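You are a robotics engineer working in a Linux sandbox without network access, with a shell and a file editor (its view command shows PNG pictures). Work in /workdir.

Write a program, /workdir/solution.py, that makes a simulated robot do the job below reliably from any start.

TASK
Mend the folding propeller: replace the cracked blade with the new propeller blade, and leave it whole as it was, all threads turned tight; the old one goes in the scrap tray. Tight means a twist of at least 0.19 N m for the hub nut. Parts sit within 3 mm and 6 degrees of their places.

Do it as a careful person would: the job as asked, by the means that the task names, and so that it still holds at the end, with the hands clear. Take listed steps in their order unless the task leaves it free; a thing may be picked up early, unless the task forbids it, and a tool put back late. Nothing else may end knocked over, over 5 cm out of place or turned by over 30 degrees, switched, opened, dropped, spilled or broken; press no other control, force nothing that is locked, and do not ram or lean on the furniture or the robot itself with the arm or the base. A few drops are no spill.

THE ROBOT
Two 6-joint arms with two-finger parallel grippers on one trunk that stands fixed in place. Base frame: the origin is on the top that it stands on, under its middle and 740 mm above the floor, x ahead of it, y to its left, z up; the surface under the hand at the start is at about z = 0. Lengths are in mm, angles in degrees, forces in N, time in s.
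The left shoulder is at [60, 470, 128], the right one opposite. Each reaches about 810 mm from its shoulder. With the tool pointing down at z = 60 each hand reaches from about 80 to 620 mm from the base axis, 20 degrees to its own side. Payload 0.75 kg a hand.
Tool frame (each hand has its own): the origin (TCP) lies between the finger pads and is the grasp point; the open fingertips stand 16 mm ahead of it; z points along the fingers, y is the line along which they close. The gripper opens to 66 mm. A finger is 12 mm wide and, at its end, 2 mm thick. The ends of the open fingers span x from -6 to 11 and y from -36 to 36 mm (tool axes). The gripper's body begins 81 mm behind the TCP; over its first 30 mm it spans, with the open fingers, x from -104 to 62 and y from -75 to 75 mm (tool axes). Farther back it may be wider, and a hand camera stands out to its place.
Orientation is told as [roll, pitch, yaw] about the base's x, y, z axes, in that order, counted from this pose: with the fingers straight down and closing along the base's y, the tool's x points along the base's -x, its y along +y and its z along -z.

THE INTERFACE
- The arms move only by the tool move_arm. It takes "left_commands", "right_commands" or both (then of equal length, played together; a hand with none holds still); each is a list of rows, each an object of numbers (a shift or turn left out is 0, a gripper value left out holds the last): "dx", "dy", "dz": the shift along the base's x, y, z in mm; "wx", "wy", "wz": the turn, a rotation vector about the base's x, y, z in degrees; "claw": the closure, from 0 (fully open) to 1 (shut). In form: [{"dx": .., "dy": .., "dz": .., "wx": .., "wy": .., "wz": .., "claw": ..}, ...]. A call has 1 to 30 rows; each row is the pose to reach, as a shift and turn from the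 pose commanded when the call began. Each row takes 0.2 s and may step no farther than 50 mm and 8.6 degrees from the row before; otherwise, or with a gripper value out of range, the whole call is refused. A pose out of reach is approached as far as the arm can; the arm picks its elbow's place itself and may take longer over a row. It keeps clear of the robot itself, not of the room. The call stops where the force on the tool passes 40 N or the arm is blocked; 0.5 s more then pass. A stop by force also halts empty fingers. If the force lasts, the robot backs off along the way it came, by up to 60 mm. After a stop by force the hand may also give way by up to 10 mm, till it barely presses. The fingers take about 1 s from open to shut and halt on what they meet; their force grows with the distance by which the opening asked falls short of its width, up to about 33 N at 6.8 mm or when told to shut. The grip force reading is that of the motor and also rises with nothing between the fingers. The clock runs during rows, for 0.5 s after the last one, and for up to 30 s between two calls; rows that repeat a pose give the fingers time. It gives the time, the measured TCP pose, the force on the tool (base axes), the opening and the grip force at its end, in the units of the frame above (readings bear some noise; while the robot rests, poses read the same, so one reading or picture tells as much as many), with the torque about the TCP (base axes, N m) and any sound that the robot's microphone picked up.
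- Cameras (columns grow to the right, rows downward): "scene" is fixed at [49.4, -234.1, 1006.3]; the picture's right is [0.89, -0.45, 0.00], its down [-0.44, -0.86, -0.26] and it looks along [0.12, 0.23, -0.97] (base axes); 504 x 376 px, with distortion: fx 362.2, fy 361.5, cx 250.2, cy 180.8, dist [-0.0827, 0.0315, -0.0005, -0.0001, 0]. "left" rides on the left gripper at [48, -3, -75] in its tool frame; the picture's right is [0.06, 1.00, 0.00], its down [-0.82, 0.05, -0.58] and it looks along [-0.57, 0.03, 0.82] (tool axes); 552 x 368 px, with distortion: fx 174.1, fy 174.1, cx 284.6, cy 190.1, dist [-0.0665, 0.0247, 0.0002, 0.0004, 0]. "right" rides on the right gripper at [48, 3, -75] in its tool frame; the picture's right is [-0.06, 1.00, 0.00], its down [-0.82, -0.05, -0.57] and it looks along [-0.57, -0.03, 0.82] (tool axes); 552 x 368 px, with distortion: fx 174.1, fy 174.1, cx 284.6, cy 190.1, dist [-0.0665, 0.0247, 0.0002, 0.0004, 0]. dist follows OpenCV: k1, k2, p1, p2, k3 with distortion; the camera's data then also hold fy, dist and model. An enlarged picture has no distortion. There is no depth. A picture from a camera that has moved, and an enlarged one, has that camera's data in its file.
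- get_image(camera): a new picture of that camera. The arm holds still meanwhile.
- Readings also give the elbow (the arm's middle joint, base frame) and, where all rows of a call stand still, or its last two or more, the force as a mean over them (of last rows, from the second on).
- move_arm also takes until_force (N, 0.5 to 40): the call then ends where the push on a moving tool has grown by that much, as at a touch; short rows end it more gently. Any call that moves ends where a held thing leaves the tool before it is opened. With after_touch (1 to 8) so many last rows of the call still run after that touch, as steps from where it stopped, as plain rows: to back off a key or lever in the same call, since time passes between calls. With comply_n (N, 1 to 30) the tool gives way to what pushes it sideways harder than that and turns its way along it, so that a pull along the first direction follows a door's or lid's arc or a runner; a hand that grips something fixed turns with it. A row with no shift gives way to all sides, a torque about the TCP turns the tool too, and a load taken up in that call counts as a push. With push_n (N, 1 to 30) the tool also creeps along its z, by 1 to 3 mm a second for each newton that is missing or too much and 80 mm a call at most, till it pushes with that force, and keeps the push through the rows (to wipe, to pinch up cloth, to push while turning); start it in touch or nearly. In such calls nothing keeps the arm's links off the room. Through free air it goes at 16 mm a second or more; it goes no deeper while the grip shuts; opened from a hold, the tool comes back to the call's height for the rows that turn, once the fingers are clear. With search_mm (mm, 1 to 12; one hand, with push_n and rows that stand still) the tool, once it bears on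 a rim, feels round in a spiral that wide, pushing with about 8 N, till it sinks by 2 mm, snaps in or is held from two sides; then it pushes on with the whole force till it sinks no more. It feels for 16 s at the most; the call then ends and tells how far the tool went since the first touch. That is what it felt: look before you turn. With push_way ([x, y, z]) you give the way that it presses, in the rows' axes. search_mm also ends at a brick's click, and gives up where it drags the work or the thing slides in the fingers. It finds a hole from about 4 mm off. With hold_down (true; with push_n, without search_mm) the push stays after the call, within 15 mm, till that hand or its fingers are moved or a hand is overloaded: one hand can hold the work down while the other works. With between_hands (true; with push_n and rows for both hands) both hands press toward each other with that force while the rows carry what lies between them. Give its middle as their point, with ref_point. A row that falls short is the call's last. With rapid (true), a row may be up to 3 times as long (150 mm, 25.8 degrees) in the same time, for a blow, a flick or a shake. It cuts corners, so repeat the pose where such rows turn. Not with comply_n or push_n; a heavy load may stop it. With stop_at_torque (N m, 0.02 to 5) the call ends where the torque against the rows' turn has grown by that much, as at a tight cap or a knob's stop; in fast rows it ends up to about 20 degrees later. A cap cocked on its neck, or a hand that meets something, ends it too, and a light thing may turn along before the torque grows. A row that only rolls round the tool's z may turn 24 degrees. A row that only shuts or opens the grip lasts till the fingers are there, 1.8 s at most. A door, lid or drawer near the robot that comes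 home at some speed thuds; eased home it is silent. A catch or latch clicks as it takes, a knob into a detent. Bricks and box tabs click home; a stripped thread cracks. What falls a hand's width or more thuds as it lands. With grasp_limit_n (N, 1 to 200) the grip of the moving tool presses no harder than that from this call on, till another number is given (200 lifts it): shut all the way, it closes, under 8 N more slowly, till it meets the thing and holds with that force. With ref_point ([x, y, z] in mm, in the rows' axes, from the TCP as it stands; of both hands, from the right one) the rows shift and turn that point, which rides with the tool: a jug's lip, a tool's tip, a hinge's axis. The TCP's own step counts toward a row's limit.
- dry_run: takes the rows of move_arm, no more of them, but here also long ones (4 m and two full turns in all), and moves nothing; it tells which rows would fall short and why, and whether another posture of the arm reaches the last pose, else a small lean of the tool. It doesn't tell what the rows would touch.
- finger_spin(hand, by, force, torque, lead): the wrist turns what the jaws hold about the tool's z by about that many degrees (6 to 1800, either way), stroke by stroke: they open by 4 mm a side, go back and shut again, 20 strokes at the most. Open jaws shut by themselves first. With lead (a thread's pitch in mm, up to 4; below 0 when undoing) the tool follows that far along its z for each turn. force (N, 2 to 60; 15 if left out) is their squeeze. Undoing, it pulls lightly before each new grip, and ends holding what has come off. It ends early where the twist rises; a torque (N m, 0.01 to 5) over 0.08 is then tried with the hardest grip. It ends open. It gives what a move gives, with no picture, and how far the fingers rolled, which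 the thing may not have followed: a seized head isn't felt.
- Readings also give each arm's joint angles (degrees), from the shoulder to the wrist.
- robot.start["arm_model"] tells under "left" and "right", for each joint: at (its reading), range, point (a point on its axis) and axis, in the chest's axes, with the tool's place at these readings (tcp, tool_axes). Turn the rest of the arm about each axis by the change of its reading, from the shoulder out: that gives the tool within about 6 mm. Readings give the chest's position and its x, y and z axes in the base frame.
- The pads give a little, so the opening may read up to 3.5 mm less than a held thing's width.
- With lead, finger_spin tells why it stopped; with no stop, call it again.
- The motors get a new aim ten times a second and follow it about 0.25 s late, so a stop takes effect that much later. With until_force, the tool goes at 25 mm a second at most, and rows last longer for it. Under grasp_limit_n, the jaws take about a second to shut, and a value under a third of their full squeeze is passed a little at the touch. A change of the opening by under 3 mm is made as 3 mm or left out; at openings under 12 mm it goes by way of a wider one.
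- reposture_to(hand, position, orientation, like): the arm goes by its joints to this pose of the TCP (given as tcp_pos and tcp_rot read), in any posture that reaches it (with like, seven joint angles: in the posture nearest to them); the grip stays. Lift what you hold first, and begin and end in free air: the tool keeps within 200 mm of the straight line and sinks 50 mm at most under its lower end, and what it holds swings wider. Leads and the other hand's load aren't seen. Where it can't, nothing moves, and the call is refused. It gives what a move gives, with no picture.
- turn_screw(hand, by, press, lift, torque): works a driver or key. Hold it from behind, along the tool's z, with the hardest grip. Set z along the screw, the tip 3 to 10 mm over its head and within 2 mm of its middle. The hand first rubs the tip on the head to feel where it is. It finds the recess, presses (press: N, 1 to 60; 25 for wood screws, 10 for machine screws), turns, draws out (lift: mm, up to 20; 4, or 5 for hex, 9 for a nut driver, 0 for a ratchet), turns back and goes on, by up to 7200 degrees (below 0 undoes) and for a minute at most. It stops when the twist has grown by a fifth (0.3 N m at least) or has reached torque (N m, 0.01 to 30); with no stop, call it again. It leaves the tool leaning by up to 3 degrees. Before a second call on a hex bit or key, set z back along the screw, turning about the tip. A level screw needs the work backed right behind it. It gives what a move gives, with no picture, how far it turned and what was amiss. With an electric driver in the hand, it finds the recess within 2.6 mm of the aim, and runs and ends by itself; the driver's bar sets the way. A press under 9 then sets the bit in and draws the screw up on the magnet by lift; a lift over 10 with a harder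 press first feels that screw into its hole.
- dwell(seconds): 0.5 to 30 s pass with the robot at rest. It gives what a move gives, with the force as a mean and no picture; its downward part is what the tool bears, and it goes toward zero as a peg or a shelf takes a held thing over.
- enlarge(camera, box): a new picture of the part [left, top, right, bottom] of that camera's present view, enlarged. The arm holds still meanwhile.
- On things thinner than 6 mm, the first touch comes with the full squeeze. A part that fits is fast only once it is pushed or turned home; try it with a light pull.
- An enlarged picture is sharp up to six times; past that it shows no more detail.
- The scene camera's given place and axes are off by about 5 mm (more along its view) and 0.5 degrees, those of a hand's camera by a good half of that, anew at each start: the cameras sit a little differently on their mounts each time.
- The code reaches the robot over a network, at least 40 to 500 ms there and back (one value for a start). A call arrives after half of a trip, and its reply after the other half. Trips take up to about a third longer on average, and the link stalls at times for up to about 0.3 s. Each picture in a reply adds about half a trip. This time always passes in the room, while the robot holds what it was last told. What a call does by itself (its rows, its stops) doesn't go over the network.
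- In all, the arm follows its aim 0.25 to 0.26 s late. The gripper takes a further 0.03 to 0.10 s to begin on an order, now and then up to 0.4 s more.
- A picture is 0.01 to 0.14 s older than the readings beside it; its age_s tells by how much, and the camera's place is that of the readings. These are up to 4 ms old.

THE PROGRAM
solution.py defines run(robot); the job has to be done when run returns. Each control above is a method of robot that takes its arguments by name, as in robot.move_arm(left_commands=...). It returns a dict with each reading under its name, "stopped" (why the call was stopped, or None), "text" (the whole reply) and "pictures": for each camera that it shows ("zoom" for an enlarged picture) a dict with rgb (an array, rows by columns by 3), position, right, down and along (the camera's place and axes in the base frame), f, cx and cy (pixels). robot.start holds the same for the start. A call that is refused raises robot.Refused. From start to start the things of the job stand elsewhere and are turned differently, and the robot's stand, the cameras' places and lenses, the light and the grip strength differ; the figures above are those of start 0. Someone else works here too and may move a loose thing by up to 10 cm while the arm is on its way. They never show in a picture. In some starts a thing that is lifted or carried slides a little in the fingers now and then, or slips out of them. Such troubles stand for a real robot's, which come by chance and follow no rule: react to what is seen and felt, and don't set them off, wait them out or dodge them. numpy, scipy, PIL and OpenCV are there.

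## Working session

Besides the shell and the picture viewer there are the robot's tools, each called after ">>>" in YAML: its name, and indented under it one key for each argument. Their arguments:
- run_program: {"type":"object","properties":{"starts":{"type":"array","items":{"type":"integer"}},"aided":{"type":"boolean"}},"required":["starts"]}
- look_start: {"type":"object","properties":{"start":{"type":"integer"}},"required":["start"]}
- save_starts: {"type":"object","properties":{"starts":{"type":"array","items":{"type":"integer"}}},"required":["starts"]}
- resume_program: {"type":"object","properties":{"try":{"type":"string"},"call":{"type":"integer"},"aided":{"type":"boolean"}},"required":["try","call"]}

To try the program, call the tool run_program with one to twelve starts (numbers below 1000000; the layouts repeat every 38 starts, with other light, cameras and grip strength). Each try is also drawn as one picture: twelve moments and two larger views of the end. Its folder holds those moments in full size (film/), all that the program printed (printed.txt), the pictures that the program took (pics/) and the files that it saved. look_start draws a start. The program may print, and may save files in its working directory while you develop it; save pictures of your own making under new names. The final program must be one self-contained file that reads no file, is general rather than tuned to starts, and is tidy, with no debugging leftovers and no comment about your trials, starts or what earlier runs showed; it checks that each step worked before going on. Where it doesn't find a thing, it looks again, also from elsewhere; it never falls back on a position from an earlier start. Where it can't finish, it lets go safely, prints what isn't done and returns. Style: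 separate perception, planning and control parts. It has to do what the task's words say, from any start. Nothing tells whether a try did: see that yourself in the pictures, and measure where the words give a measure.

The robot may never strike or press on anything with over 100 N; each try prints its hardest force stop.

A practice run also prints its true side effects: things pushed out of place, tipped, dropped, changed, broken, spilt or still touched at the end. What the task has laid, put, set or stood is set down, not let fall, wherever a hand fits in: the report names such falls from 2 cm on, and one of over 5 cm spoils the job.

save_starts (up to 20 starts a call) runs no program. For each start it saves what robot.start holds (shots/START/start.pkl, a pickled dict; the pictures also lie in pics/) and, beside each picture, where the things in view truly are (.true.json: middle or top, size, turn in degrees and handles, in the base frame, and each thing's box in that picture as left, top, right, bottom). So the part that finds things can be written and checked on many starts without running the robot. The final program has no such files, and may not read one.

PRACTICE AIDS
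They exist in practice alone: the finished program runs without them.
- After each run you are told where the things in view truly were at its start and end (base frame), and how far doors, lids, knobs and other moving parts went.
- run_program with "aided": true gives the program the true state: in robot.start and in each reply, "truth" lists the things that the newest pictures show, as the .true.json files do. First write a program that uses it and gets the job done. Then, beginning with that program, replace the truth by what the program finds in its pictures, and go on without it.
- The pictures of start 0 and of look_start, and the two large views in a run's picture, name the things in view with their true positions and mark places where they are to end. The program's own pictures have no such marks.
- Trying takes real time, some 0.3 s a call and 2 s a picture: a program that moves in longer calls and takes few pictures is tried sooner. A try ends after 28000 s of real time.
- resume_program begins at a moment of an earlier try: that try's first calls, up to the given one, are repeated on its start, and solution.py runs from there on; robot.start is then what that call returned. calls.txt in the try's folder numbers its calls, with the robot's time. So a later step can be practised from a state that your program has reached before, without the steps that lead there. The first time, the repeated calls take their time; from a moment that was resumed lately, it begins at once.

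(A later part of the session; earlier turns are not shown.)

```bash
cd /workdir; cat b.sh; wc -l dev/*.py; cat dev/p0_geom.py dev/p1_vision.py
```

```text
#!/bin/bash
cd /workdir/dev; cat p0_geom.py p1_vision.py p2_shapes.py p4_arm.py dbg.py "$@" > ../solution.py; python3 -m py_compile ../solution.py
    48 dev/base.py
    19 dev/chain.py
    60 dev/dbg.py
    32 dev/e1.py
    59 dev/e10.py
    84 dev/e11.py
    30 dev/e2.py
    34 dev/e3.py
    36 dev/e4.py
    23 dev/e5.py
    34 dev/e6.py
    35 dev/e7.py
    50 dev/e8.py
    38 dev/e9.py
    38 dev/k1.py
    16 dev/k2.py
    11 dev/k3.py
    15 dev/l1.py
    39 dev/lib.py
    26 dev/m1.py
    43 dev/m2.py
    43 dev/m3.py
    14 dev/m4.py
    59 dev/m5.py
   127 dev/m6.py
    11 dev/m7.py
    72 dev/m8.py
    20 dev/m9.py
    80 dev/p0_geom.py
   285 dev/p1_vision.py
    88 dev/p2_shapes.py
    73 dev/p3_find.py
   242 dev/p4_arm.py
    12 dev/t1.py
    12 dev/t2.py
    21 dev/tools.py
   109 dev/v1.py
    35 dev/x0.py
  2073 total
import copy
from collections import namedtuple

import cv2
import numpy as np
from scipy.spatial.transform import Rotation

# ============================================================================
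# Geometry. A pose is a 4 x 4 matrix; lengths are in mm, angles in degrees.
# ============================================================================

X, Y, Z = np.eye(3)
FINGERS_DOWN = np.diag([-1.0, 1.0, -1.0])


def turn(vector):
    return Rotation.from_rotvec(np.asarray(vector, float), degrees=True).as_matrix()


def turn_vector(rotation):
    return Rotation.from_matrix(rotation).as_rotvec(degrees=True)


def pose(place=(0, 0, 0), rotation=None):
    out = np.eye(4)
    out[:3, 3] = place
    if rotation is not None:
        out[:3, :3] = rotation
    return out


def flat_pose(place, yaw=0.0):
    return pose(place, turn(yaw * Z))


def tool_pose(place, yaw=0.0):
    """The tool with its fingers straight down."""
    return pose(place, turn(yaw * Z) @ FINGERS_DOWN)


def inverse(p):
    return pose(-p[:3, :3].T @ p[:3, 3], p[:3, :3].T)


def carry(p, points):
    return np.asarray(points, float) @ p[:3, :3].T + p[:3, 3]


def shifted(p, shift):
    return pose(p[:3, 3] + shift, p[:3, :3])


def gap(goal, now):
    """Shift and turn that take one pose to the other, as six numbers."""
    return np.r_[goal[:3, 3] - now[:3, 3], turn_vector(goal[:3, :3] @ now[:3, :3].T)]


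def stepped(p, step):
    return pose(p[:3, 3] + step[:3], turn(step[3:]) @ p[:3, :3])


def norm(vector):
    return float(np.linalg.norm(vector))


def unit(vectors):
    return vectors / np.maximum(np.linalg.norm(vectors, axis=-1, keepdims=True), 1e-9)


def wrap(angle, period=360.0):
    return (angle + period / 2) % period - period / 2


def yaw_of(p):
    return float(np.degrees(np.arctan2(p[1, 0], p[0, 0])))


def tilt_of(p):
    return float(np.degrees(np.arccos(np.clip(p[2, 2], -1, 1))))


# ============================================================================
# Perception: pictures, colours, and fitting a shape's outline to a picture
# ============================================================================

TABLE_COLOUR = np.array([122.0, 152.0, 132.0])


def ramp(value, low, high):
    return np.clip((value - low) / (high - low), 0, 1)


def chroma(rgb):
    logs = np.log(rgb + 6.0)
    return logs[..., 0] - logs[..., 1], logs[..., 2] - logs[..., 1]


def colours(rgb):
    """How well each pixel matches each of the job's materials, from 0 to 1."""
    red, blue = chroma(rgb)
    light = rgb.max(-1)
    green = -red - blue
    bluish = ramp(blue - red, 0.45, 0.9) * ramp(blue, 0.05, 0.2)
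    warm = ramp(-blue, 0.15, 0.3) * ramp(light, 60, 90)
    return {
        "table": ramp(green, 0.14, 0.24) * ramp(-red, 0.02, 0.1) * ramp(blue, 0.06, -0.02)
        * ramp(-blue, 0.5, 0.35) * ramp(light, 35, 55),
        "orange": warm * ramp(red, 0.28, 0.45) * ramp(red + blue, 0.55, 0.35),
        "wood": warm * ramp(red, 0.02, 0.1) * ramp(red, 0.45, 0.3) * ramp(-blue, 1.0, 0.75),
        "red": ramp(red, 0.45, 0.65) * ramp(red + blue, 0.35, 0.55) * ramp(light, 35, 55),
        "blue": bluish,
        "pale": ramp(np.hypot(red, blue), 0.3, 0.17) * ramp(green, 0.24, 0.14) * ramp(light, 75, 105),
        "dark": ramp(light, 100, 75) * (1 - bluish),
        "light": ramp(light, 85, 110),
    }


def balanced(rgb):
    """The picture with the camera's cast and exposure taken out, by the table top's colour."""
    rgb = rgb.astype(np.float32)
    few = rgb[::4, ::4].reshape(-1, 3)
    red, blue = chroma(few)
    top = (red < -0.1) & (red > -0.45) & (blue < -0.03) & (blue > -0.35) & (few[:, 1] > 70)
    if top.mean() < 0.03:
        return rgb
    gain = TABLE_COLOUR / np.median(few[top], 0)
    return rgb * (gain * np.clip(gain[1], 0.8, 1.4) / gain[1]).astype(np.float32)


class View:
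    """One picture and its camera. 'camera' is the best known pose of that camera."""

    def __init__(self, picture):
        axes = np.column_stack([picture["right"], picture["down"], picture["along"]])
        self.camera = pose(picture["position"], Rotation.from_matrix(axes).as_matrix())
        self.focal = np.array([picture["f"], picture.get("fy", picture["f"])], float)
        self.centre = np.array([picture["cx"], picture["cy"]], float)
        self.dist = np.array(picture.get("dist", np.zeros(5)), float)
        self.image = cv2.GaussianBlur(balanced(np.asarray(picture["rgb"])), (0, 0), 0.6)
        self.size = np.array(self.image.shape[1::-1])
        self.hidden = np.zeros(self.image.shape[:2], np.uint8)

    def pixels(self, points):
        local = carry(inverse(self.camera), points)
        xy = local[..., :2] / np.maximum(local[..., 2:], 1.0)
        x, y = xy[..., 0], xy[..., 1]
        r2 = np.minimum(x * x + y * y, 4.0)
        k1, k2, p1, p2, k3 = self.dist
        radial = 1 + r2 * (k1 + r2 * (k2 + r2 * k3))
        bent = np.stack([x * radial + 2 * p1 * x * y + p2 * (r2 + 2 * x * x),
                         y * radial + p1 * (r2 + 2 * y * y) + 2 * p2 * x * y], -1)
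        return bent * self.focal + self.centre

    def lookup(self, layer, pixels):
        flat = np.clip(pixels.reshape(-1, pixels.shape[-2], 2), -9, 9999).astype(np.float32)
        found = cv2.remap(layer, flat, None, cv2.INTER_LINEAR, borderMode=cv2.BORDER_REPLICATE)
        return found.reshape(pixels.shape[:-1] + layer.shape[2:])

    def shows(self, pixels):
        inside = np.all((pixels > 1) & (pixels < self.size - 2), -1)
        return inside & (self.lookup(self.hidden, pixels) == 0)

    def hide(self, pixels, margin=0):
        """Marks the convex patch round these pixels as covered by something nearer."""
        patch = cv2.convexHull(np.clip(pixels, -9999, 9999).round().astype(np.int32))
        cv2.fillConvexPoly(self.hidden, patch, 255)
        if margin:
            cv2.polylines(self.hidden, [patch], True, 255, int(2 * margin) + 1)

    def within(self, frame):
        """This view with its camera told in another frame."""
        view = copy.copy(self)
        view.camera = inverse(frame) @ self.camera
        return view

    def without(self, points, margin=2.0):
        """This view with a convex body, and some millimetres round it, left out."""
        view = copy.copy(self)
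        view.hidden = self.hidden.copy()
        view.hide(view.pixels(points), margin * view.scale(points.mean(0)))
        return view

    def scale(self, point):
        """Pixels to a millimetre at this point."""
        return self.focal[0] / max(carry(inverse(self.camera), point)[2], 40.0)


def ring(radius, z, centre=(0, 0), count=40):
    angle = np.arange(count) * 2 * np.pi / count
    return np.c_[centre[0] + radius * np.cos(angle), centre[1] + radius * np.sin(angle), np.full(count, z)]


def lathe(profile, centre=(0, 0)):
    return np.vstack([ring(radius, z, centre) for radius, z in profile])


def slab(length, width, heights, corner=0.0):
    arc = np.linspace(0, np.pi / 2, 6 if corner else 1)
    return np.array([(sx * (length / 2 - corner) + corner * np.cos(t),
                      sy * (width / 2 - corner) + corner * np.sin(t), z)
                     for k, (sx, sy) in enumerate([(1, 1), (-1, 1), (-1, -1), (1, -1)])
                     for t in arc + k * np.pi / 2 for z in heights])


class Contour:
    """A line that parts one material (on its inner side) from others."""

    def __init__(self, vertices, inside, outside, step, keep=None, weight=1.0):
        self.vertices = np.asarray(vertices, float)
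        self.inside, self.outside = inside.split(), outside.split()
        self.step, self.keep, self.weight = step, keep, weight
        self.place = pose()

    def at(self, place, weight=1.0):
        moved = copy.copy(self)
        moved.place, moved.weight = place @ self.place, self.weight * weight
        return moved

    def line(self, eye):
        return self.vertices

    def outline(self, eye):
        """Evenly spread points of the line as seen from eye, and its direction at each."""
        line = self.line(carry(inverse(self.place), eye))
        legs = np.diff(line, axis=0)
        ends = np.r_[0, np.cumsum(np.linalg.norm(legs, axis=1))]
        marks = np.arange(self.step / 2, ends[-1], self.step)
        leg = np.searchsorted(ends, marks, "right") - 1
        ways = unit(legs)[leg]
        points = line[leg] + ways * (marks - ends[leg])[:, None]
        kept = self.keep(points) if self.keep else slice(None)
        return carry(self.place, points[kept]), ways[kept] @ self.place[:3, :3].T


class Solid(Contour):
    """The silhouette of a convex body."""

    def line(self, eye):
        rays = unit(self.vertices - eye)
        ahead = unit(rays.mean(0))
        for _ in range(40):
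            widest = rays[np.argmin(rays @ ahead)]
            if widest @ ahead > 0.2:
                break
            ahead = unit(ahead + 0.2 * widest)
        side = unit(np.cross(ahead, X if abs(ahead[0]) < 0.8 else Y))
        flat = np.c_[rays @ side, rays @ np.cross(ahead, side)] / np.maximum(rays @ ahead, 0.01)[:, None]
        loop = cv2.convexHull((flat * 1000).astype(np.float32), returnPoints=False)[:, 0]
        return self.vertices[np.r_[loop, loop[0]]]


class Loft(Contour):
    """The silhouette of a long body, given as cross-sections along its x."""

    def line(self, eye):
        rays, (dy, dz) = self.vertices - eye, -eye[1:]
        angle = np.arctan2(dy * rays[..., 2] - dz * rays[..., 1], dy * rays[..., 1] + dz * rays[..., 2])
        k = np.arange(len(rays))
        return np.vstack([self.vertices[k, angle.argmax(1)], self.vertices[k, angle.argmin(1)][::-1]])


def find_edges(view, contour, place, reach):
    """Looks across a contour, up to reach pixels to either side, for its change of material.

    Gives the contour's points in view, the pixels of the edges found, their normals and their weights."""
    points, ways = contour.outline(carry(inverse(place), view.camera[:3, 3]))
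    at = view.pixels(carry(place, points))
    seen = view.shows(at) if len(at) else []
    if not np.any(seen):
        return np.zeros((0, 3)), np.zeros((0, 2)), np.zeros((0, 2)), np.zeros(0)
    points, at = points[seen], at[seen]
    way = unit(view.pixels(carry(place, points + 0.1 * ways[seen])) - at)
    normal = np.c_[way[:, 1], -way[:, 0]]
    steps = np.arange(-2 * round(reach) - 8, 2 * round(reach) + 9) / 2
    spots = at[:, None] + steps[None, :, None] * normal[:, None]
    rgb = sum(view.lookup(view.image, spots + k * way[:, None]) for k in (-0.8, 0, 0.8)) / 3
    kinds, shown = colours(rgb), view.shows(spots)
    inner = np.max([kinds[k] for k in contour.inside], 0) * shown
    outer = np.max([kinds[k] for k in contour.outside], 0) * shown * (1 - inner)
    slope = np.linalg.norm(np.gradient(rgb, axis=1), axis=-1)
    middle = np.arange(8, len(steps) - 8)
    fits = (inner[:, middle - 3] + inner[:, middle - 5]) * (outer[:, middle + 3] + outer[:, middle + 5]) / 4
    best = (fits * slope[:, middle] * np.exp(-0.5 * (steps[middle] / reach) ** 2)).argmax(1)
    window = middle[best][:, None] + np.arange(-3, 4)
    peak = np.take_along_axis(slope, window, 1)
    sharp = peak[:, 3] / np.maximum(peak.max(1), 1e-6)
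    weight = ramp(fits[np.arange(len(at)), best], 0.25, 0.6) * ramp(peak[:, 3], 1.5, 4) * ramp(sharp, 0.5, 0.8)
    peak = np.maximum(peak - 0.5 * peak.max(1, keepdims=True), 0) + 1e-9
    offset = (peak * steps[window]).sum(1) / peak.sum(1)
    return points, at + offset[:, None] * normal, normal, weight


Fit = namedtuple("Fit", "pose support count doubt")


def fit(views, shape, guess, spread, reach=6.0, start=None):
    """The pose near guess at which the shape's contours lie on the edges in the views.

    spread: how far the guess may be off, in three shifts and three turns. reach: how far to look, in mm.
    The result also tells the share and number of points that met an edge, and the doubt left in the pose."""
    spread = np.asarray(spread, float)
    step = np.zeros(6) if start is None else gap(start, guess)
    for stage in (1.0, 0.7, 0.45, 0.25, 0.1, 0.0, 0.0):
        place, edges = stepped(guess, step), []
        for view in views:
            width = float(np.clip(reach * stage * view.scale(place[:3, 3]), 2.0, 30.0))
            found = [find_edges(view, contour, place, width) for contour in shape]
            trust = np.concatenate([np.full(len(f[0]), c.weight) for c, f in zip(shape, found)])
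            noise = max(0.3 + view.focal[0] / 3000, width / 6)
            edges.append((view, noise, trust, *map(np.concatenate, zip(*found))))
        weight = np.concatenate([e[-1] for e in edges])
        trust = np.concatenate([e[2] for e in edges])

        def misses(trial):
            moved = stepped(guess, trial)
            return np.concatenate([((view.pixels(carry(moved, points)) - spots) * normals).sum(1) / noise
                                   for view, noise, _, points, spots, normals, _ in edges])

        for _ in range(4):
            miss = misses(step)
            slopes = np.array([(misses(step + 0.01 * axis) - miss) / 0.01 for axis in np.eye(6)]).T
            share = 0.25 * weight * trust / (1 + miss ** 2)
            stiffness = slopes.T @ (slopes * share[:, None]) + np.diag(spread ** -2.0)
            step = step - np.linalg.solve(stiffness, slopes.T @ (share * miss) + step / spread ** 2)
    met = int(np.sum((weight > 0.3) & (np.abs(misses(step)) < 2.5)))
    return Fit(stepped(guess, step), met / max(len(weight), 1), met, np.sqrt(np.diag(np.linalg.inv(stiffness))))


def top_view(view, z, middle, radius, cell):
    """The colours on the level z round a point as maps (rows along x), and the cells' places."""
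    offsets = np.arange(-round(radius / cell), round(radius / cell) + 1) * cell
    xs, ys = np.meshgrid(middle[0] + offsets, middle[1] + offsets, indexing="ij")
    points = np.stack([xs, ys, np.full_like(xs, z)], -1)
    spots = view.pixels(points)
    local = carry(inverse(view.camera), points)
    shown = view.shows(spots) & (local[..., 2] > 0.45 * np.linalg.norm(local, axis=-1))
    return {k: v * shown for k, v in colours(view.lookup(view.image, spots)).items()}, points


def search(view, material, ground, outlines, z, middle, radius, yaws, cell=2.5, most=3):
    """The level poses, best first, at which a footprint is filled with a material and bordered by the ground."""
    half = int(max(np.linalg.norm(o[:, :2], axis=1).max() for o in outlines) / cell) + 6
    maps, points = top_view(view, z, middle, radius + half * cell, cell)
    paint, floor = (np.max([maps[k] for k in kinds.split()], 0).astype(np.float32) for kinds in (material, ground))
    scores = []
    for yaw in yaws:
        inside = np.zeros((2 * half + 1,) * 2, np.uint8)
        for outline in outlines:
            corners = carry(flat_pose((0, 0, 0), yaw), outline)[:, 1::-1] / cell + half
            cv2.fillPoly(inside, [np.round(corners * 16).astype(np.int32)], 1, shift=4)
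        border = cv2.dilate(inside, disc(5)) - cv2.dilate(inside, disc(2))
        filled, ringed = (cv2.matchTemplate(layer, (part / part.sum()).astype(np.float32), cv2.TM_CCORR)
                          for layer, part in ((paint, inside), (floor, border)))
        scores.append(filled * ringed)
    scores, found = np.array(scores), []
    for _ in range(most):
        k, row, column = np.unravel_index(scores.argmax(), scores.shape)
        found.append((float(scores[k, row, column]), flat_pose(points[row + half, column + half], yaws[k])))
        near = max(half // 3, 4)
        scores[:, max(row - near, 0):row + near + 1, max(column - near, 0):column + near + 1] = -1
    return found


def disc(radius):
    return cv2.getStructuringElement(cv2.MORPH_ELLIPSE, (2 * radius + 1,) * 2)
```

```bash
cd /workdir; cat dev/p2_shapes.py dev/p3_find.py
```

```text
# ============================================================================
# Perception: the shapes of the things. The stand's origin is on the table under
# the shaft, its y along the blades; a part's origin is under its middle (a
# blade's under its hole), with x along the part.
# ============================================================================

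PIN_OFFSET, PIN_TOP, SHAFT_TOP = 26.0, 60.0, 86.0
BLADE_SEAT, BAR_SEAT, NUT_SEAT = 45.0, 53.0, 62.0
THREAD_START, THREAD_PITCH = 69.7, 1.25
REST_HEIGHT, TRAY_FLOOR, BLADE_MIDDLE = 24.0, 4.0, 77.0

BLADE_SECTIONS = [(12, 8.4, 8), (20, 8.7, 8), (28, 10.9, 6), (38, 14.2, 3), (50, 16.8, 1.4), (62, 18.2, 1.2),
                  (74, 18.9, 1), (86, 17.9, 1), (100, 16.8, 1), (115, 14.6, 1), (130, 12.6, 1), (142, 10.1, 0.8),
                  (152, 7.7, 0.6), (159, 4.8, 0.5), (163.5, 1.4, 0.5)]
WING_BODY = np.array([[(x, -half, 0), (x, half, 0), (x, half, top), (x, -half, top)]
                      for x, half, top in BLADE_SECTIONS])
ROOT_BODY = lathe([(10.45, 0), (10.45, 8)])
BAR_BODY = slab(73.6, 24, (0, 9), 6.0)
NUT_BODY = lathe([(13, 0), (13, 14.5)])
SPINNER_BODY = lathe([(18.1, 0), (18.1, 24), (16.8, 30), (14.3, 35), (11, 39), (8, 42), (4.5, 44.5), (1, 46)])
TRAY_BODY = slab(230, 100, (0, 28), 6.0)
STAND_BODY = slab(80, 390, (0, 55))
BLADE_FOOTPRINT = np.vstack([WING_BODY[:, 0], WING_BODY[::-1, 1], ring(10.45, 0, count=12)[2:11]])

ANYTHING = "table pale wood red dark blue orange"


def other_than(material):
    return ANYTHING.replace(material, "")


def placed(shape, place, weight=1.0):
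    return [contour.at(place, weight) for contour in shape]


WING = [Loft(WING_BODY, "orange", other_than("orange"), 2.0)]
BLADE = WING + [Solid(ROOT_BODY, "orange", other_than("orange"), 0.6, keep=lambda p: p[:, 0] < 6)]
BAR = [Solid(BAR_BODY, "blue", other_than("blue"), 1.0)]
NUT = [Solid(ring(12.7, 14.3), "pale", other_than("pale"), 0.7),
       Solid(ring(4.2, 14.3), other_than("pale"), "pale", 0.7)]
SPINNER = [Solid(SPINNER_BODY, "pale", other_than("pale"), 1.0)]
TRAY = [Solid(TRAY_BODY, "red", "table pale", 3.0)]

PLATE = [Solid(slab(79.7, 300, [6.6]), "pale", "table", 3.0)]
MOTOR = [Solid(lathe([(30.8, 28), (30.8, 36)]), "dark", "pale table", 1.5, keep=lambda p: abs(p[:, 0]) > 17)]
MOTOR += [Solid(carry(flat_pose((0, 0, 39), angle), slab(10, 6, [0]) + 21 * X), "orange", "dark", 1.2,
                keep=lambda p: abs(p[:, 0]) > 16) for angle in (15, 45, 135, 165, 195, 225, 315, 345)]

# A finger's silhouette, in the tool's frame with the jaws shut.
FINGER_EDGE = np.array([(11.8, 13.65, -4), (9.0, 1.4, 16), (9.0, 0, 16), (-1.2, 0, 16), (-8.45, 2.0, -4)])


def finger_edges(opening):
    edge = FINGER_EDGE + opening / 2 * Y
    return edge[::-1], edge * (1, -1, 1)


def blade_seat(side):
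    """A blade's pose on the stand; side is +1 for the pin towards the stand's +y, else -1."""
    return flat_pose((0, side * PIN_OFFSET, BLADE_SEAT), side * 90)


class Part:
    """A loose part: how it looks, how it is gripped, and where it was last known to be.

    bodies are convex and together cover it; it is found by its footprint at the height 'sight'. It looks the
    same after a turn by 'period' (0: any turn). It slides onto a tip at the height 'mouth' of the stand."""

    def __init__(self, name, material, shape, bodies, footprint, sight, period, width, grip, mouth):
        self.name, self.material, self.shape, self.bodies = name, material, shape, bodies
        self.footprint, self.sight, self.period = footprint, sight, period
        self.width, self.grip, self.mouth = width, np.array(grip, float), mouth
        self.points = np.vstack(bodies)
        self.seat = self.pose = None
        self.mounted = False


def blade(name):
    bodies = [ROOT_BODY, WING_BODY[:3].reshape(-1, 3), WING_BODY[2:].reshape(-1, 3)]
    return Part(name, "orange", BLADE, bodies, BLADE_FOOTPRINT, 3, 360, 18.0, (20.5, 0, 17), PIN_TOP)


def hub_parts():
    return (Part("clamp bar", "blue", BAR, [BAR_BODY], slab(74, 24, [0], 6), 8, 180, 24.0, (3, 0, 17.5), SHAFT_TOP),
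            Part("hub nut", "pale", NUT, [NUT_BODY], ring(12, 0), 14, 0, 25.5, (1, 0, 19.5), SHAFT_TOP),
            Part("spinner", "pale", SPINNER, [SPINNER_BODY], ring(19, 0), 24, 0, 36.0, (2.5, 0, 26), SHAFT_TOP))


# ============================================================================
# Perception: finding things
# ============================================================================

WORK_AREA = (230.0, 0.0), 480.0


def stand_shape(parts):
    """The stand's landmarks, with the parts that are on it."""
    shape = PLATE + MOTOR
    for part in parts:
        if part.mounted and part.period:
            shape = shape + placed(part.shape[:1], part.seat, 0.25)
    return shape


def guess_stand(view, seats, middle, radius, yaws):
    """The stand's rough pose, by the blades on these seats; None if they are not seen."""
    footprints = [carry(seat, BLADE_FOOTPRINT) for seat in seats]
    score, place = search(view, "orange", "pale table blue dark red", footprints, BLADE_SEAT, middle, radius, yaws,
                          most=1)[0]
    log('guess stand', score, six(place))  #DBG
    return shifted(place, -BLADE_SEAT * Z) if score > 0.2 else None


def find_part(view, part, middle, radius, levels=(0.0,)):
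    """The pose of a part that lies level on one of these heights, near a point; None if it is not seen."""
    yaws = np.arange(0, part.period or 1, 4.0)
    cell = 2.5 if part.period else 1.5
    guesses = [(score, shifted(place, -part.sight * Z)) for z in levels for score, place in
               search(view, part.material, "table wood", [part.footprint], z + part.sight, middle, radius, yaws, cell)]
    for score, guess in sorted(guesses, key=lambda g: -g[0])[:3]:
        if score > 0.3:
            found = fit([view], part.shape, guess, [8, 8, 4, 1, 1, 5], 8)
            log('find', part.name, score, six(guess), six(found.pose), found.support, found.count)  #DBG
            if found.support > 0.4:
                return found.pose
    return None


def find_tray(view, middle, radius):
    """The scrap tray's pose, with x along it; None if it is not seen."""
    score, place = search(view, "red", "table pale dark orange", [slab(228, 98, [0])], 20, middle, radius,
                          np.arange(0, 180, 4.0), cell=4.0, most=1)[0]
    log('tray', score, six(place))  #DBG
    if score < 0.35:
        return None
    found = fit([view], TRAY, shifted(place, -20 * Z), [10, 10, 4, 1, 1, 4], 12)
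    log('tray fit', six(found.pose), found.support, found.count)  #DBG
    return found.pose if found.support > 0.3 else None


def blemish(view, place):
    """The share of a blade's outer half that is not plain orange; None if too little of it is in view."""
    spots = np.array([(x, y, 1) for x in np.arange(70, 150, 0.5)
                      for y in np.linspace(-0.7, 0.7, 25) * np.interp(x, *np.array(BLADE_SECTIONS).T[:2])])
    pixels = view.pixels(carry(place, spots))
    rgb = view.lookup(view.image, pixels)
    kinds = colours(rgb)
    seen = view.shows(pixels) & (kinds["dark"] < 0.5)
    if seen.mean() < 0.6:
        return None
    red = chroma(rgb[seen])[0]
    return float(np.mean(red < 0.72 * np.median(red)))


def free_table(views, middle, radius, cell):
    """A map of where any of the views shows bare table top, and the cells' places."""
    layers = [top_view(view, 0, middle, radius, cell) for view in views]
    free = np.max([maps["table"] for maps, _ in layers], 0) > 0.4
    return free, layers[0][1]
```

```bash
cd /workdir; cat dev/p4_arm.py dev/dbg.py dev/lib.py dev/t2.py
```

```text
# ============================================================================
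# Control: the arms
# ============================================================================

JOINT_PLAY = np.array([0.17, 1.1, 0.5, 0.17, 0.3, 0.27])
JOINT_ERROR = np.array([1.0, 1.5, 1.5, 3.0, 3.0, 3.0])
FULL_OPENING = 66.0
ROW_KEYS = ("dx", "dy", "dz", "wx", "wy", "wz")


class Trouble(Exception):
    """A step did not work."""


class Chain:
    """An arm's kinematics, from the robot's own description."""

    def __init__(self, model, chest):
        self.used = [k for k, axis in enumerate(model["axis"]) if norm(axis) > 0.5]
        self.at = np.array(model["at"])[self.used]
        self.range = np.array(model["range"])[self.used]
        self.points = np.array(model["point"])[self.used] + chest
        self.axes = unit(np.array(model["axis"])[self.used])
        axes = Rotation.from_matrix(np.array(model["tool_axes"]).T).as_matrix()
        self.tool = pose(np.array(model["tcp"]) + chest, axes)
        self.shoulder = self.points[1]

    def forward(self, joints):
        """The tool's pose and its change for one degree of each joint."""
        link, points, axes = np.eye(4), [], []
        for point, axis, rotation in zip(self.points, self.axes, turn(self.axes * (joints - self.at)[:, None])):
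            points.append(carry(link, point))
            axes.append(link[:3, :3] @ axis)
            link = link @ pose(point - rotation @ point, rotation)
        tool, axes = link @ self.tool, np.array(axes)
        return tool, np.vstack([np.radians(np.cross(axes, tool[:3, 3] - points).T), axes.T])

    def solve(self, goal, joints):
        """The joint angles for a pose, from a nearby posture; None where it is out of reach."""
        for _ in range(40):
            tool, slopes = self.forward(joints)
            miss = gap(goal, tool)
            if norm(miss) < 0.003:
                inside = np.all((joints > self.range[:, 0]) & (joints < self.range[:, 1]))
                return joints if inside else None
            step = np.linalg.solve(slopes.T @ slopes + 1e-4 * np.eye(6), slopes.T @ miss)
            joints = joints + step / max(1.0, np.abs(step).max() / 15)
        return None


class Link:
    """The robot and its newest readings."""

    def __init__(self, robot):
        self.robot, self.readings = robot, robot.start

    def call(self, name, **arguments):
        reply = getattr(self.robot, name)(**arguments)
        if "left_tcp_pos" in reply:
            self.readings = reply
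        return reply

    def look(self, camera):
        return View(self.call("get_image", camera=camera)["pictures"][camera])

    def look_closer(self, camera, wide, points):
        """An enlarged view of the part of a wide view that holds these points."""
        spots = wide.pixels(np.asarray(points, float))
        low, high = spots.min(0), spots.max(0)
        half = wide.size / 2 * np.clip(((high - low) / wide.size).max(), 1 / 6, 0.9)
        middle = np.clip((low + high) / 2, half, wide.size - half)
        box = [int(v) for v in (*(middle - half), *(middle + half))]
        view = View(self.call("enlarge", camera=camera, box=box)["pictures"]["zoom"])
        view.camera = wide.camera
        return view


class Arm:
    """Moves one hand by its true pose, allowing for the joints' play and for the errors of their readings."""

    def __init__(self, link, side):
        self.link, self.side = link, side
        self.sign = 1 if side == "left" else -1
        start = link.readings
        self.chain = Chain(start["arm_model"][side], np.array(start["chest position"]))
        self.aim, self.sag = self.read_pose, np.zeros(6)
        self.joint_error, self.tool_error = np.zeros(6), np.zeros(6)
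        self.mount = inverse(self.read_pose) @ View(start["pictures"][side]).camera
        self.mount_known = False

    def reading(self, name):
        return self.link.readings[f"{self.side}_{name}"]

    @property
    def read_pose(self):
        rotation = Rotation.from_euler("xyz", self.reading("tcp_rot"), degrees=True).as_matrix()
        return pose(self.reading("tcp_pos"), rotation @ FINGERS_DOWN)

    @property
    def joints(self):
        rough = np.array(self.reading("joint angles"))[self.chain.used]
        fine = self.chain.solve(self.read_pose, rough)
        return rough if fine is None else fine

    @property
    def pose(self):
        return stepped(self.chain.forward(self.joints + self.joint_error)[0], self.tool_error)

    @property
    def opening(self):
        return self.reading("gripper_width")

    def set_true_pose(self, true):
        """Takes a measured pose of the tool as the truth, and puts the readings' error down to the joints."""
        joints = self.joints
        tool, slopes = self.chain.forward(joints)
        scale = np.array([2.0, 2.0, 2.0, 0.3, 0.3, 0.3])
        slopes = slopes / scale[:, None]
        self.joint_error = np.linalg.solve(slopes.T @ slopes + np.diag(JOINT_ERROR ** -2.0),
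                                           slopes.T @ (gap(true, tool) / scale))
        self.tool_error = gap(true, self.chain.forward(joints + self.joint_error)[0])

    def joints_along(self, poses):
        """The joint readings at which the tool is truly at these poses; None where one is out of reach."""
        joints, path = self.joints + self.joint_error, []
        for goal in poses:
            joints = self.chain.solve(stepped(goal, -self.tool_error), joints)
            if joints is None:
                return None
            path.append(joints - self.joint_error)
        return path

    def anchor(self):
        """Commands the present aim outright, so that it is known exactly from here on."""
        angles = Rotation.from_matrix(self.aim[:3, :3] @ FINGERS_DOWN).as_euler("xyz", degrees=True)
        self.link.call("reposture_to", hand=self.side, position=self.aim[:3, 3].tolist(),
                       orientation=angles.tolist(), like=self.reading("joint angles"))

    def send(self, aims, **options):
        """Commands these poses, one a row. Tells why the call stopped, if it did."""
        rows = [dict(zip(ROW_KEYS, map(float, gap(aim, self.aim)))) for aim in aims]
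        stopped = self.link.call("move_arm", **{f"{self.side}_commands": rows}, **options)["stopped"]
        if not stopped:
            self.aim = aims[-1]
        elif "measured one" in stopped:
            self.aim = self.read_pose
        else:
            line = [self.aim, *aims]
            line = [stepped(a, gap(b, a) * k / 8) for a, b in zip(line, line[1:]) for k in range(9)]
            self.aim = min(line, key=lambda aim: norm(gap(aim, self.read_pose)))
        return stopped

    def play(self, path, free=True, **options):
        """Follows a path of joint readings. Each joint's aim leads it by its play, in the way it has to go.

        A free move, one that touches nothing, also shows how far the joints sag under their aims."""
        start = previous = self.joints
        lead, aims = self.chain.solve(self.aim, start) - start - self.sag, []
        for joints in path:
            limit = np.maximum(JOINT_PLAY, np.abs(lead) * (lead * (joints - previous) >= 0))
            lead = np.clip(lead + (joints - previous) * JOINT_PLAY / 0.04, -limit, limit)
            aims.append(self.chain.forward(joints + self.sag + lead)[0])
            previous = joints
        stopped = self.send(aims, **options)
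        if free and not stopped:
            now = self.joints
            lead = lead + previous - now
            slid = (np.abs(now - start) > 0.25) & (np.abs(previous - start) > 0.1) & (lead * (now - start) > 0)
            limit = JOINT_PLAY * np.where(slid, 1.15, 2.0)
            self.sag = self.sag + lead - np.clip(lead, -limit, limit)
        return stopped

    def roll(self, angle, step=23.0, **options):
        """Turns the last joint alone; a positive angle is anticlockwise from above."""
        rows = int(np.ceil(abs(angle) / step))
        return self.send([self.aim @ flat_pose((0, 0, 0), -angle * k / rows) for k in range(1, rows + 1)], **options)

    def move(self, *goals, pace=25.0, **options):
        """Goes through the poses in straight lines, at pace mm a row. Tells why it stopped, if it did."""
        poses, last = [], self.pose
        for goal in goals:
            step = gap(goal, last)
            rows = int(np.ceil(max(norm(step[:3]) / pace, norm(step[3:]) / min(6.5, pace / 2), 1e-6)))
            poses += [stepped(last, step * k / rows) for k in range(1, rows + 1)]
            last = goal
        path = self.joints_along(poses)
        if path is None:
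            raise Trouble(f"the {self.side} hand cannot reach {np.round(last[:3, 3])}")
        for first in range(0, len(path), 30):
            stopped = self.play(path[first:first + 30], **options)
            if stopped:
                return stopped
        return None

    def settle(self, goal, within=0.6, point=(0, 0, 16), height=None, angle=0.6, tries=8):
        """Nudges the joints till a point of the tool is where the goal has it. Tells whether it got there."""
        point = pose(point)
        allowed = np.array([within, within, height or 1.5 * within, angle, angle, angle])
        for attempt in range(tries + 1):
            now = self.pose
            miss = gap(goal @ point, now @ point) / allowed
            if max(norm(miss[:2]), abs(miss[2]), norm(miss[3:5]), abs(miss[5])) < 1:
                return True
            if attempt == tries:
                return False
            joints = self.joints
            slopes = self.chain.forward(joints + self.joint_error)[1]
            slopes[:3] += np.radians(np.cross(slopes[3:].T, now[:3, :3] @ point[:3, 3]).T)
            self.play([joints + fewest_joints(slopes / allowed[:, None], miss)])

    def open_to(self, opening):
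        self.link.call("move_arm", **{f"{self.side}_commands": [{"claw": 1 - opening / FULL_OPENING}]})

    def shut(self, force=200):
        self.link.call("move_arm", **{f"{self.side}_commands": [{"claw": 1.0}] * 2}, grasp_limit_n=force)

    def look(self):
        view = self.link.look(self.side)
        view.camera = self.pose @ self.mount
        return view

    def hide_fingers(self, view):
        for edge in finger_edges(max(self.opening, 0.0)):
            spots = view.pixels(carry(view.camera @ inverse(self.mount), edge))
            far = [spots[k] + 900 * unit(spots[k] - spots[j]) for k, j in ((0, 1), (-1, -2))]
            view.hide(np.vstack([spots, far]), margin=1 + view.focal[0] / 300)


def fewest_joints(slopes, miss):
    """A joint step that takes most of the miss away and stirs as few joints as it can: each may stick or jump."""
    scatter = np.sum((slopes * np.array([0.07, 0.15, 0.13, 0.07, 0.09, 0.09])) ** 2, 0)
    best_cost, best = np.inf, None
    for choice in range(1, 64):
        used = [k for k in range(6) if choice >> k & 1]
        step = np.zeros(6)
        step[used] = np.linalg.lstsq(slopes[:, used], miss, rcond=None)[0]
        cost = norm(slopes @ step - miss) ** 2 + 0.5 * scatter[used].sum() + 0.02 * norm(step) ** 2
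        if cost < best_cost:
            best_cost, best = cost, step
    return best

import pickle, os, glob, json, time, traceback
np.set_printoptions(precision=2, suppress=True, linewidth=170)
_LOG=open('log.txt','w'); _N=[0]; _REC=[]; _L=[None]; _T=[0.0]
REPLAY=None
KEEP=True
def log(*a):
    _LOG.write(f"#{_N[0]} "+' '.join(f'{x:.2f}' if isinstance(x,(float,np.floating)) else str(x) for x in a)+'\n'); _LOG.flush()
def six(p):
    R=p[:3,:3]
    if R[2,2]<0: R=R@FINGERS_DOWN
    return np.r_[p[:3,3],Rotation.from_matrix(R).as_euler('xyz',degrees=True)]
def _pack(r):
    r=dict(r); r['pictures']={k:{**v,'rgb':cv2.imencode('.png',np.asarray(v['rgb'],np.uint8))[1].tobytes()} for k,v in (r.get('pictures') or {}).items()}
    return r
def _unpack(r):
    r=dict(r); r['pictures']={k:{**v,'rgb':cv2.imdecode(np.frombuffer(v['rgb'],np.uint8),1)} for k,v in (r.get('pictures') or {}).items()}
    return r
class Rec:
    def __init__(self,robot):
        self.robot=robot; self.old=[]; self.Refused=robot.Refused
        self.start=robot.start
        if REPLAY:
            old=pickle.load(open(f'/workdir/runs/{REPLAY[0]}/rec.pkl','rb'))
            self.start=_unpack(old[0][2]); self.old=old[1:REPLAY[1]+1]
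        _REC.append(('start',{},_pack(self.start))); _L[0]=self.start
    def __getattr__(self,name):
        def f(**kw):
            if self.old:
                n,k,r=self.old.pop(0); assert n==name,(n,name,_N[0])
                r=_unpack(r)
            else:
                try: r=getattr(self.robot,name)(**kw)
                except self.Refused as e:
                    log('REFUSED',name,e); raise
            _N[0]+=1; _L[0]=r; _REC.append((name,kw,_pack(r))); _T[0]=r.get('time',_T[0])
            if r.get('stopped'): log('STOPPED',name,r['stopped'][:110])
            for l in r['text'].split('\n'):
                if l.startswith('heard'): log(l)
            return r
        return f
def st(a,tag=''):
    log(tag,a.side,six(a.pose),'F',a.reading('force'),'T',a.reading('torque'),'w',a.opening,'g',a.reading('grasp_force'),'t',_T[0])
def truth(*names):
    for t in _L[0].get('truth') or []:
        if 'centre' in t and any(n in t['name'] for n in names): log('   truth',t['name'],t['centre'],t['yaw'],t['tilt'])
def extra(r): log('   text:',' | '.join(l for l in r['text'].split('\n') if not l.startswith(('left','right','chest','time'))))
def keep(tag,view,*items):
    if not KEEP: return
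    im=np.clip(view.image,0,255).astype(np.uint8)[:,:,::-1].copy()
    im[view.hidden>0]=im[view.hidden>0]*0.7+np.array([40,0,0])
    v=copy.copy(view); v.image=np.clip(v.image,0,255).astype(np.uint8)
    if KEEP==2 or KEEP is True: pickle.dump((v.__dict__,[p for s,p in items]),open(f'v{_N[0]:03d}_{tag}.pkl','wb'))
    for shape,place in items:
        for c in shape:
            pts=c.outline(carry(inverse(place),view.camera[:3,3]))[0]
            if len(pts):
                for u in view.pixels(carry(place,pts))[::2]:
                    if abs(u).max()<2000: cv2.circle(im,tuple(np.round(u*8).astype(int)),5,(255,0,255),-1,cv2.LINE_AA,3)
    cv2.imwrite(f'v{_N[0]:03d}_{tag}.png',im)
def done(): pickle.dump(_REC,open('rec.pkl','wb'))
import sys,pickle,glob,os,json
for f in sorted(os.path.basename(f) for f in glob.glob('/workdir/dev/p[0-9]*.py')): exec(compile(open(f'/workdir/dev/{f}').read(),f,'exec'))
np.set_printoptions(precision=2, suppress=True, linewidth=190)
def six(p):
    R=p[:3,:3]
    if R[2,2]<0: R=R@FINGERS_DOWN
    return np.r_[p[:3,3],Rotation.from_matrix(R).as_euler('xyz',degrees=True)]
def vload(f):
    d,ps=pickle.load(open(f,'rb')); v=View.__new__(View); v.__dict__=d; v.image=v.image.astype(np.float32); return v,ps
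def draw(view,items,out=None,s=1):
    im=np.clip(view.image,0,255).astype(np.uint8)[:,:,::-1].copy()
    im=cv2.resize(im,None,fx=s,fy=s,interpolation=cv2.INTER_CUBIC)
    for shape,place in items:
        for c in shape:
            pts=c.outline(carry(inverse(place),view.camera[:3,3]))[0]
            if len(pts):
                for u in view.pixels(carry(place,pts)):
                    if abs(u).max()<2000: cv2.circle(im,tuple(np.round(((u+.5)*s-.5)*8).astype(int)),6,(255,0,255),-1,cv2.LINE_AA,3)
    if out: cv2.imwrite(out,im)
    return im
def back(view,px,z):
    p=cv2.undistortPoints(np.array(px,float).reshape(-1,1,2),np.array([[view.focal[0],0,view.centre[0]],[0,view.focal[1],view.centre[1]],[0,0,1]]),view.dist)[:,0]
    d=np.c_[p,np.ones(len(p))]@view.camera[:3,:3].T; o=view.camera[:3,3]
    return o+d*((z-o[2])/d[:,2])[:,None]

VERB=[False]
def log(*a):
    if VERB[0]: print(*a)
def keep(*a): pass
def shot(k):
    s=pickle.load(open(f'/workdir/shots/{k}/start.pkl','rb')); T={}
    for f in glob.glob(f'/workdir/shots/{k}/**/*.true.json',recursive=True):
        J=json.load(open(f)); J=J if isinstance(J,list) else J.get('things',J)
        for t in J:
            if 'centre' in t:
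                n=t['name']
                if n=='propeller blade': n='new' if t['centre'][2]<40 else 'good'
                T[n]=t
    return s,T
exec(open('/workdir/dev/lib.py').read())
import time
for k in range(40):
    s,T=shot(k); v=View(s['pictures']['scene']); t0=time.time()
    sc=[]
    def log(*a): sc.append(round(a[2] if a[0]=='find' else a[1],2) if a[0]!='tray fit' else round(a[2],2))
    S=guess_stand(v,[blade_seat(1),blade_seat(-1)],*WORK_AREA,np.arange(-88,90,4.))
    f=fit([v],PLATE+MOTOR[:1]+placed(WING,blade_seat(1))+placed(WING,blade_seat(-1)),S,[10,10,5,.5,.5,4],8); S=f.pose
    b=[blemish(v,S@blade_seat(j)) for j in (1,-1)]
    tr=find_tray(v,*WORK_AREA); nb=find_part(v.without(carry(S,STAND_BODY),0),blade('n'),*WORK_AREA,levels=(24,))
    e=lambda p,n,d=0:None if p is None or n not in T else np.round(np.r_[carry(p,[d,0,0])[:2]-T[n]['centre'][:2],wrap(yaw_of(p)-T[n]['yaw'],360 if d else 90)])
    print(k,e(S,'clamp bar'),e(tr,'scrap tray'),e(nb,'new',77),sc,[x and round(x,3) for x in b],round(time.time()-t0,1))
```

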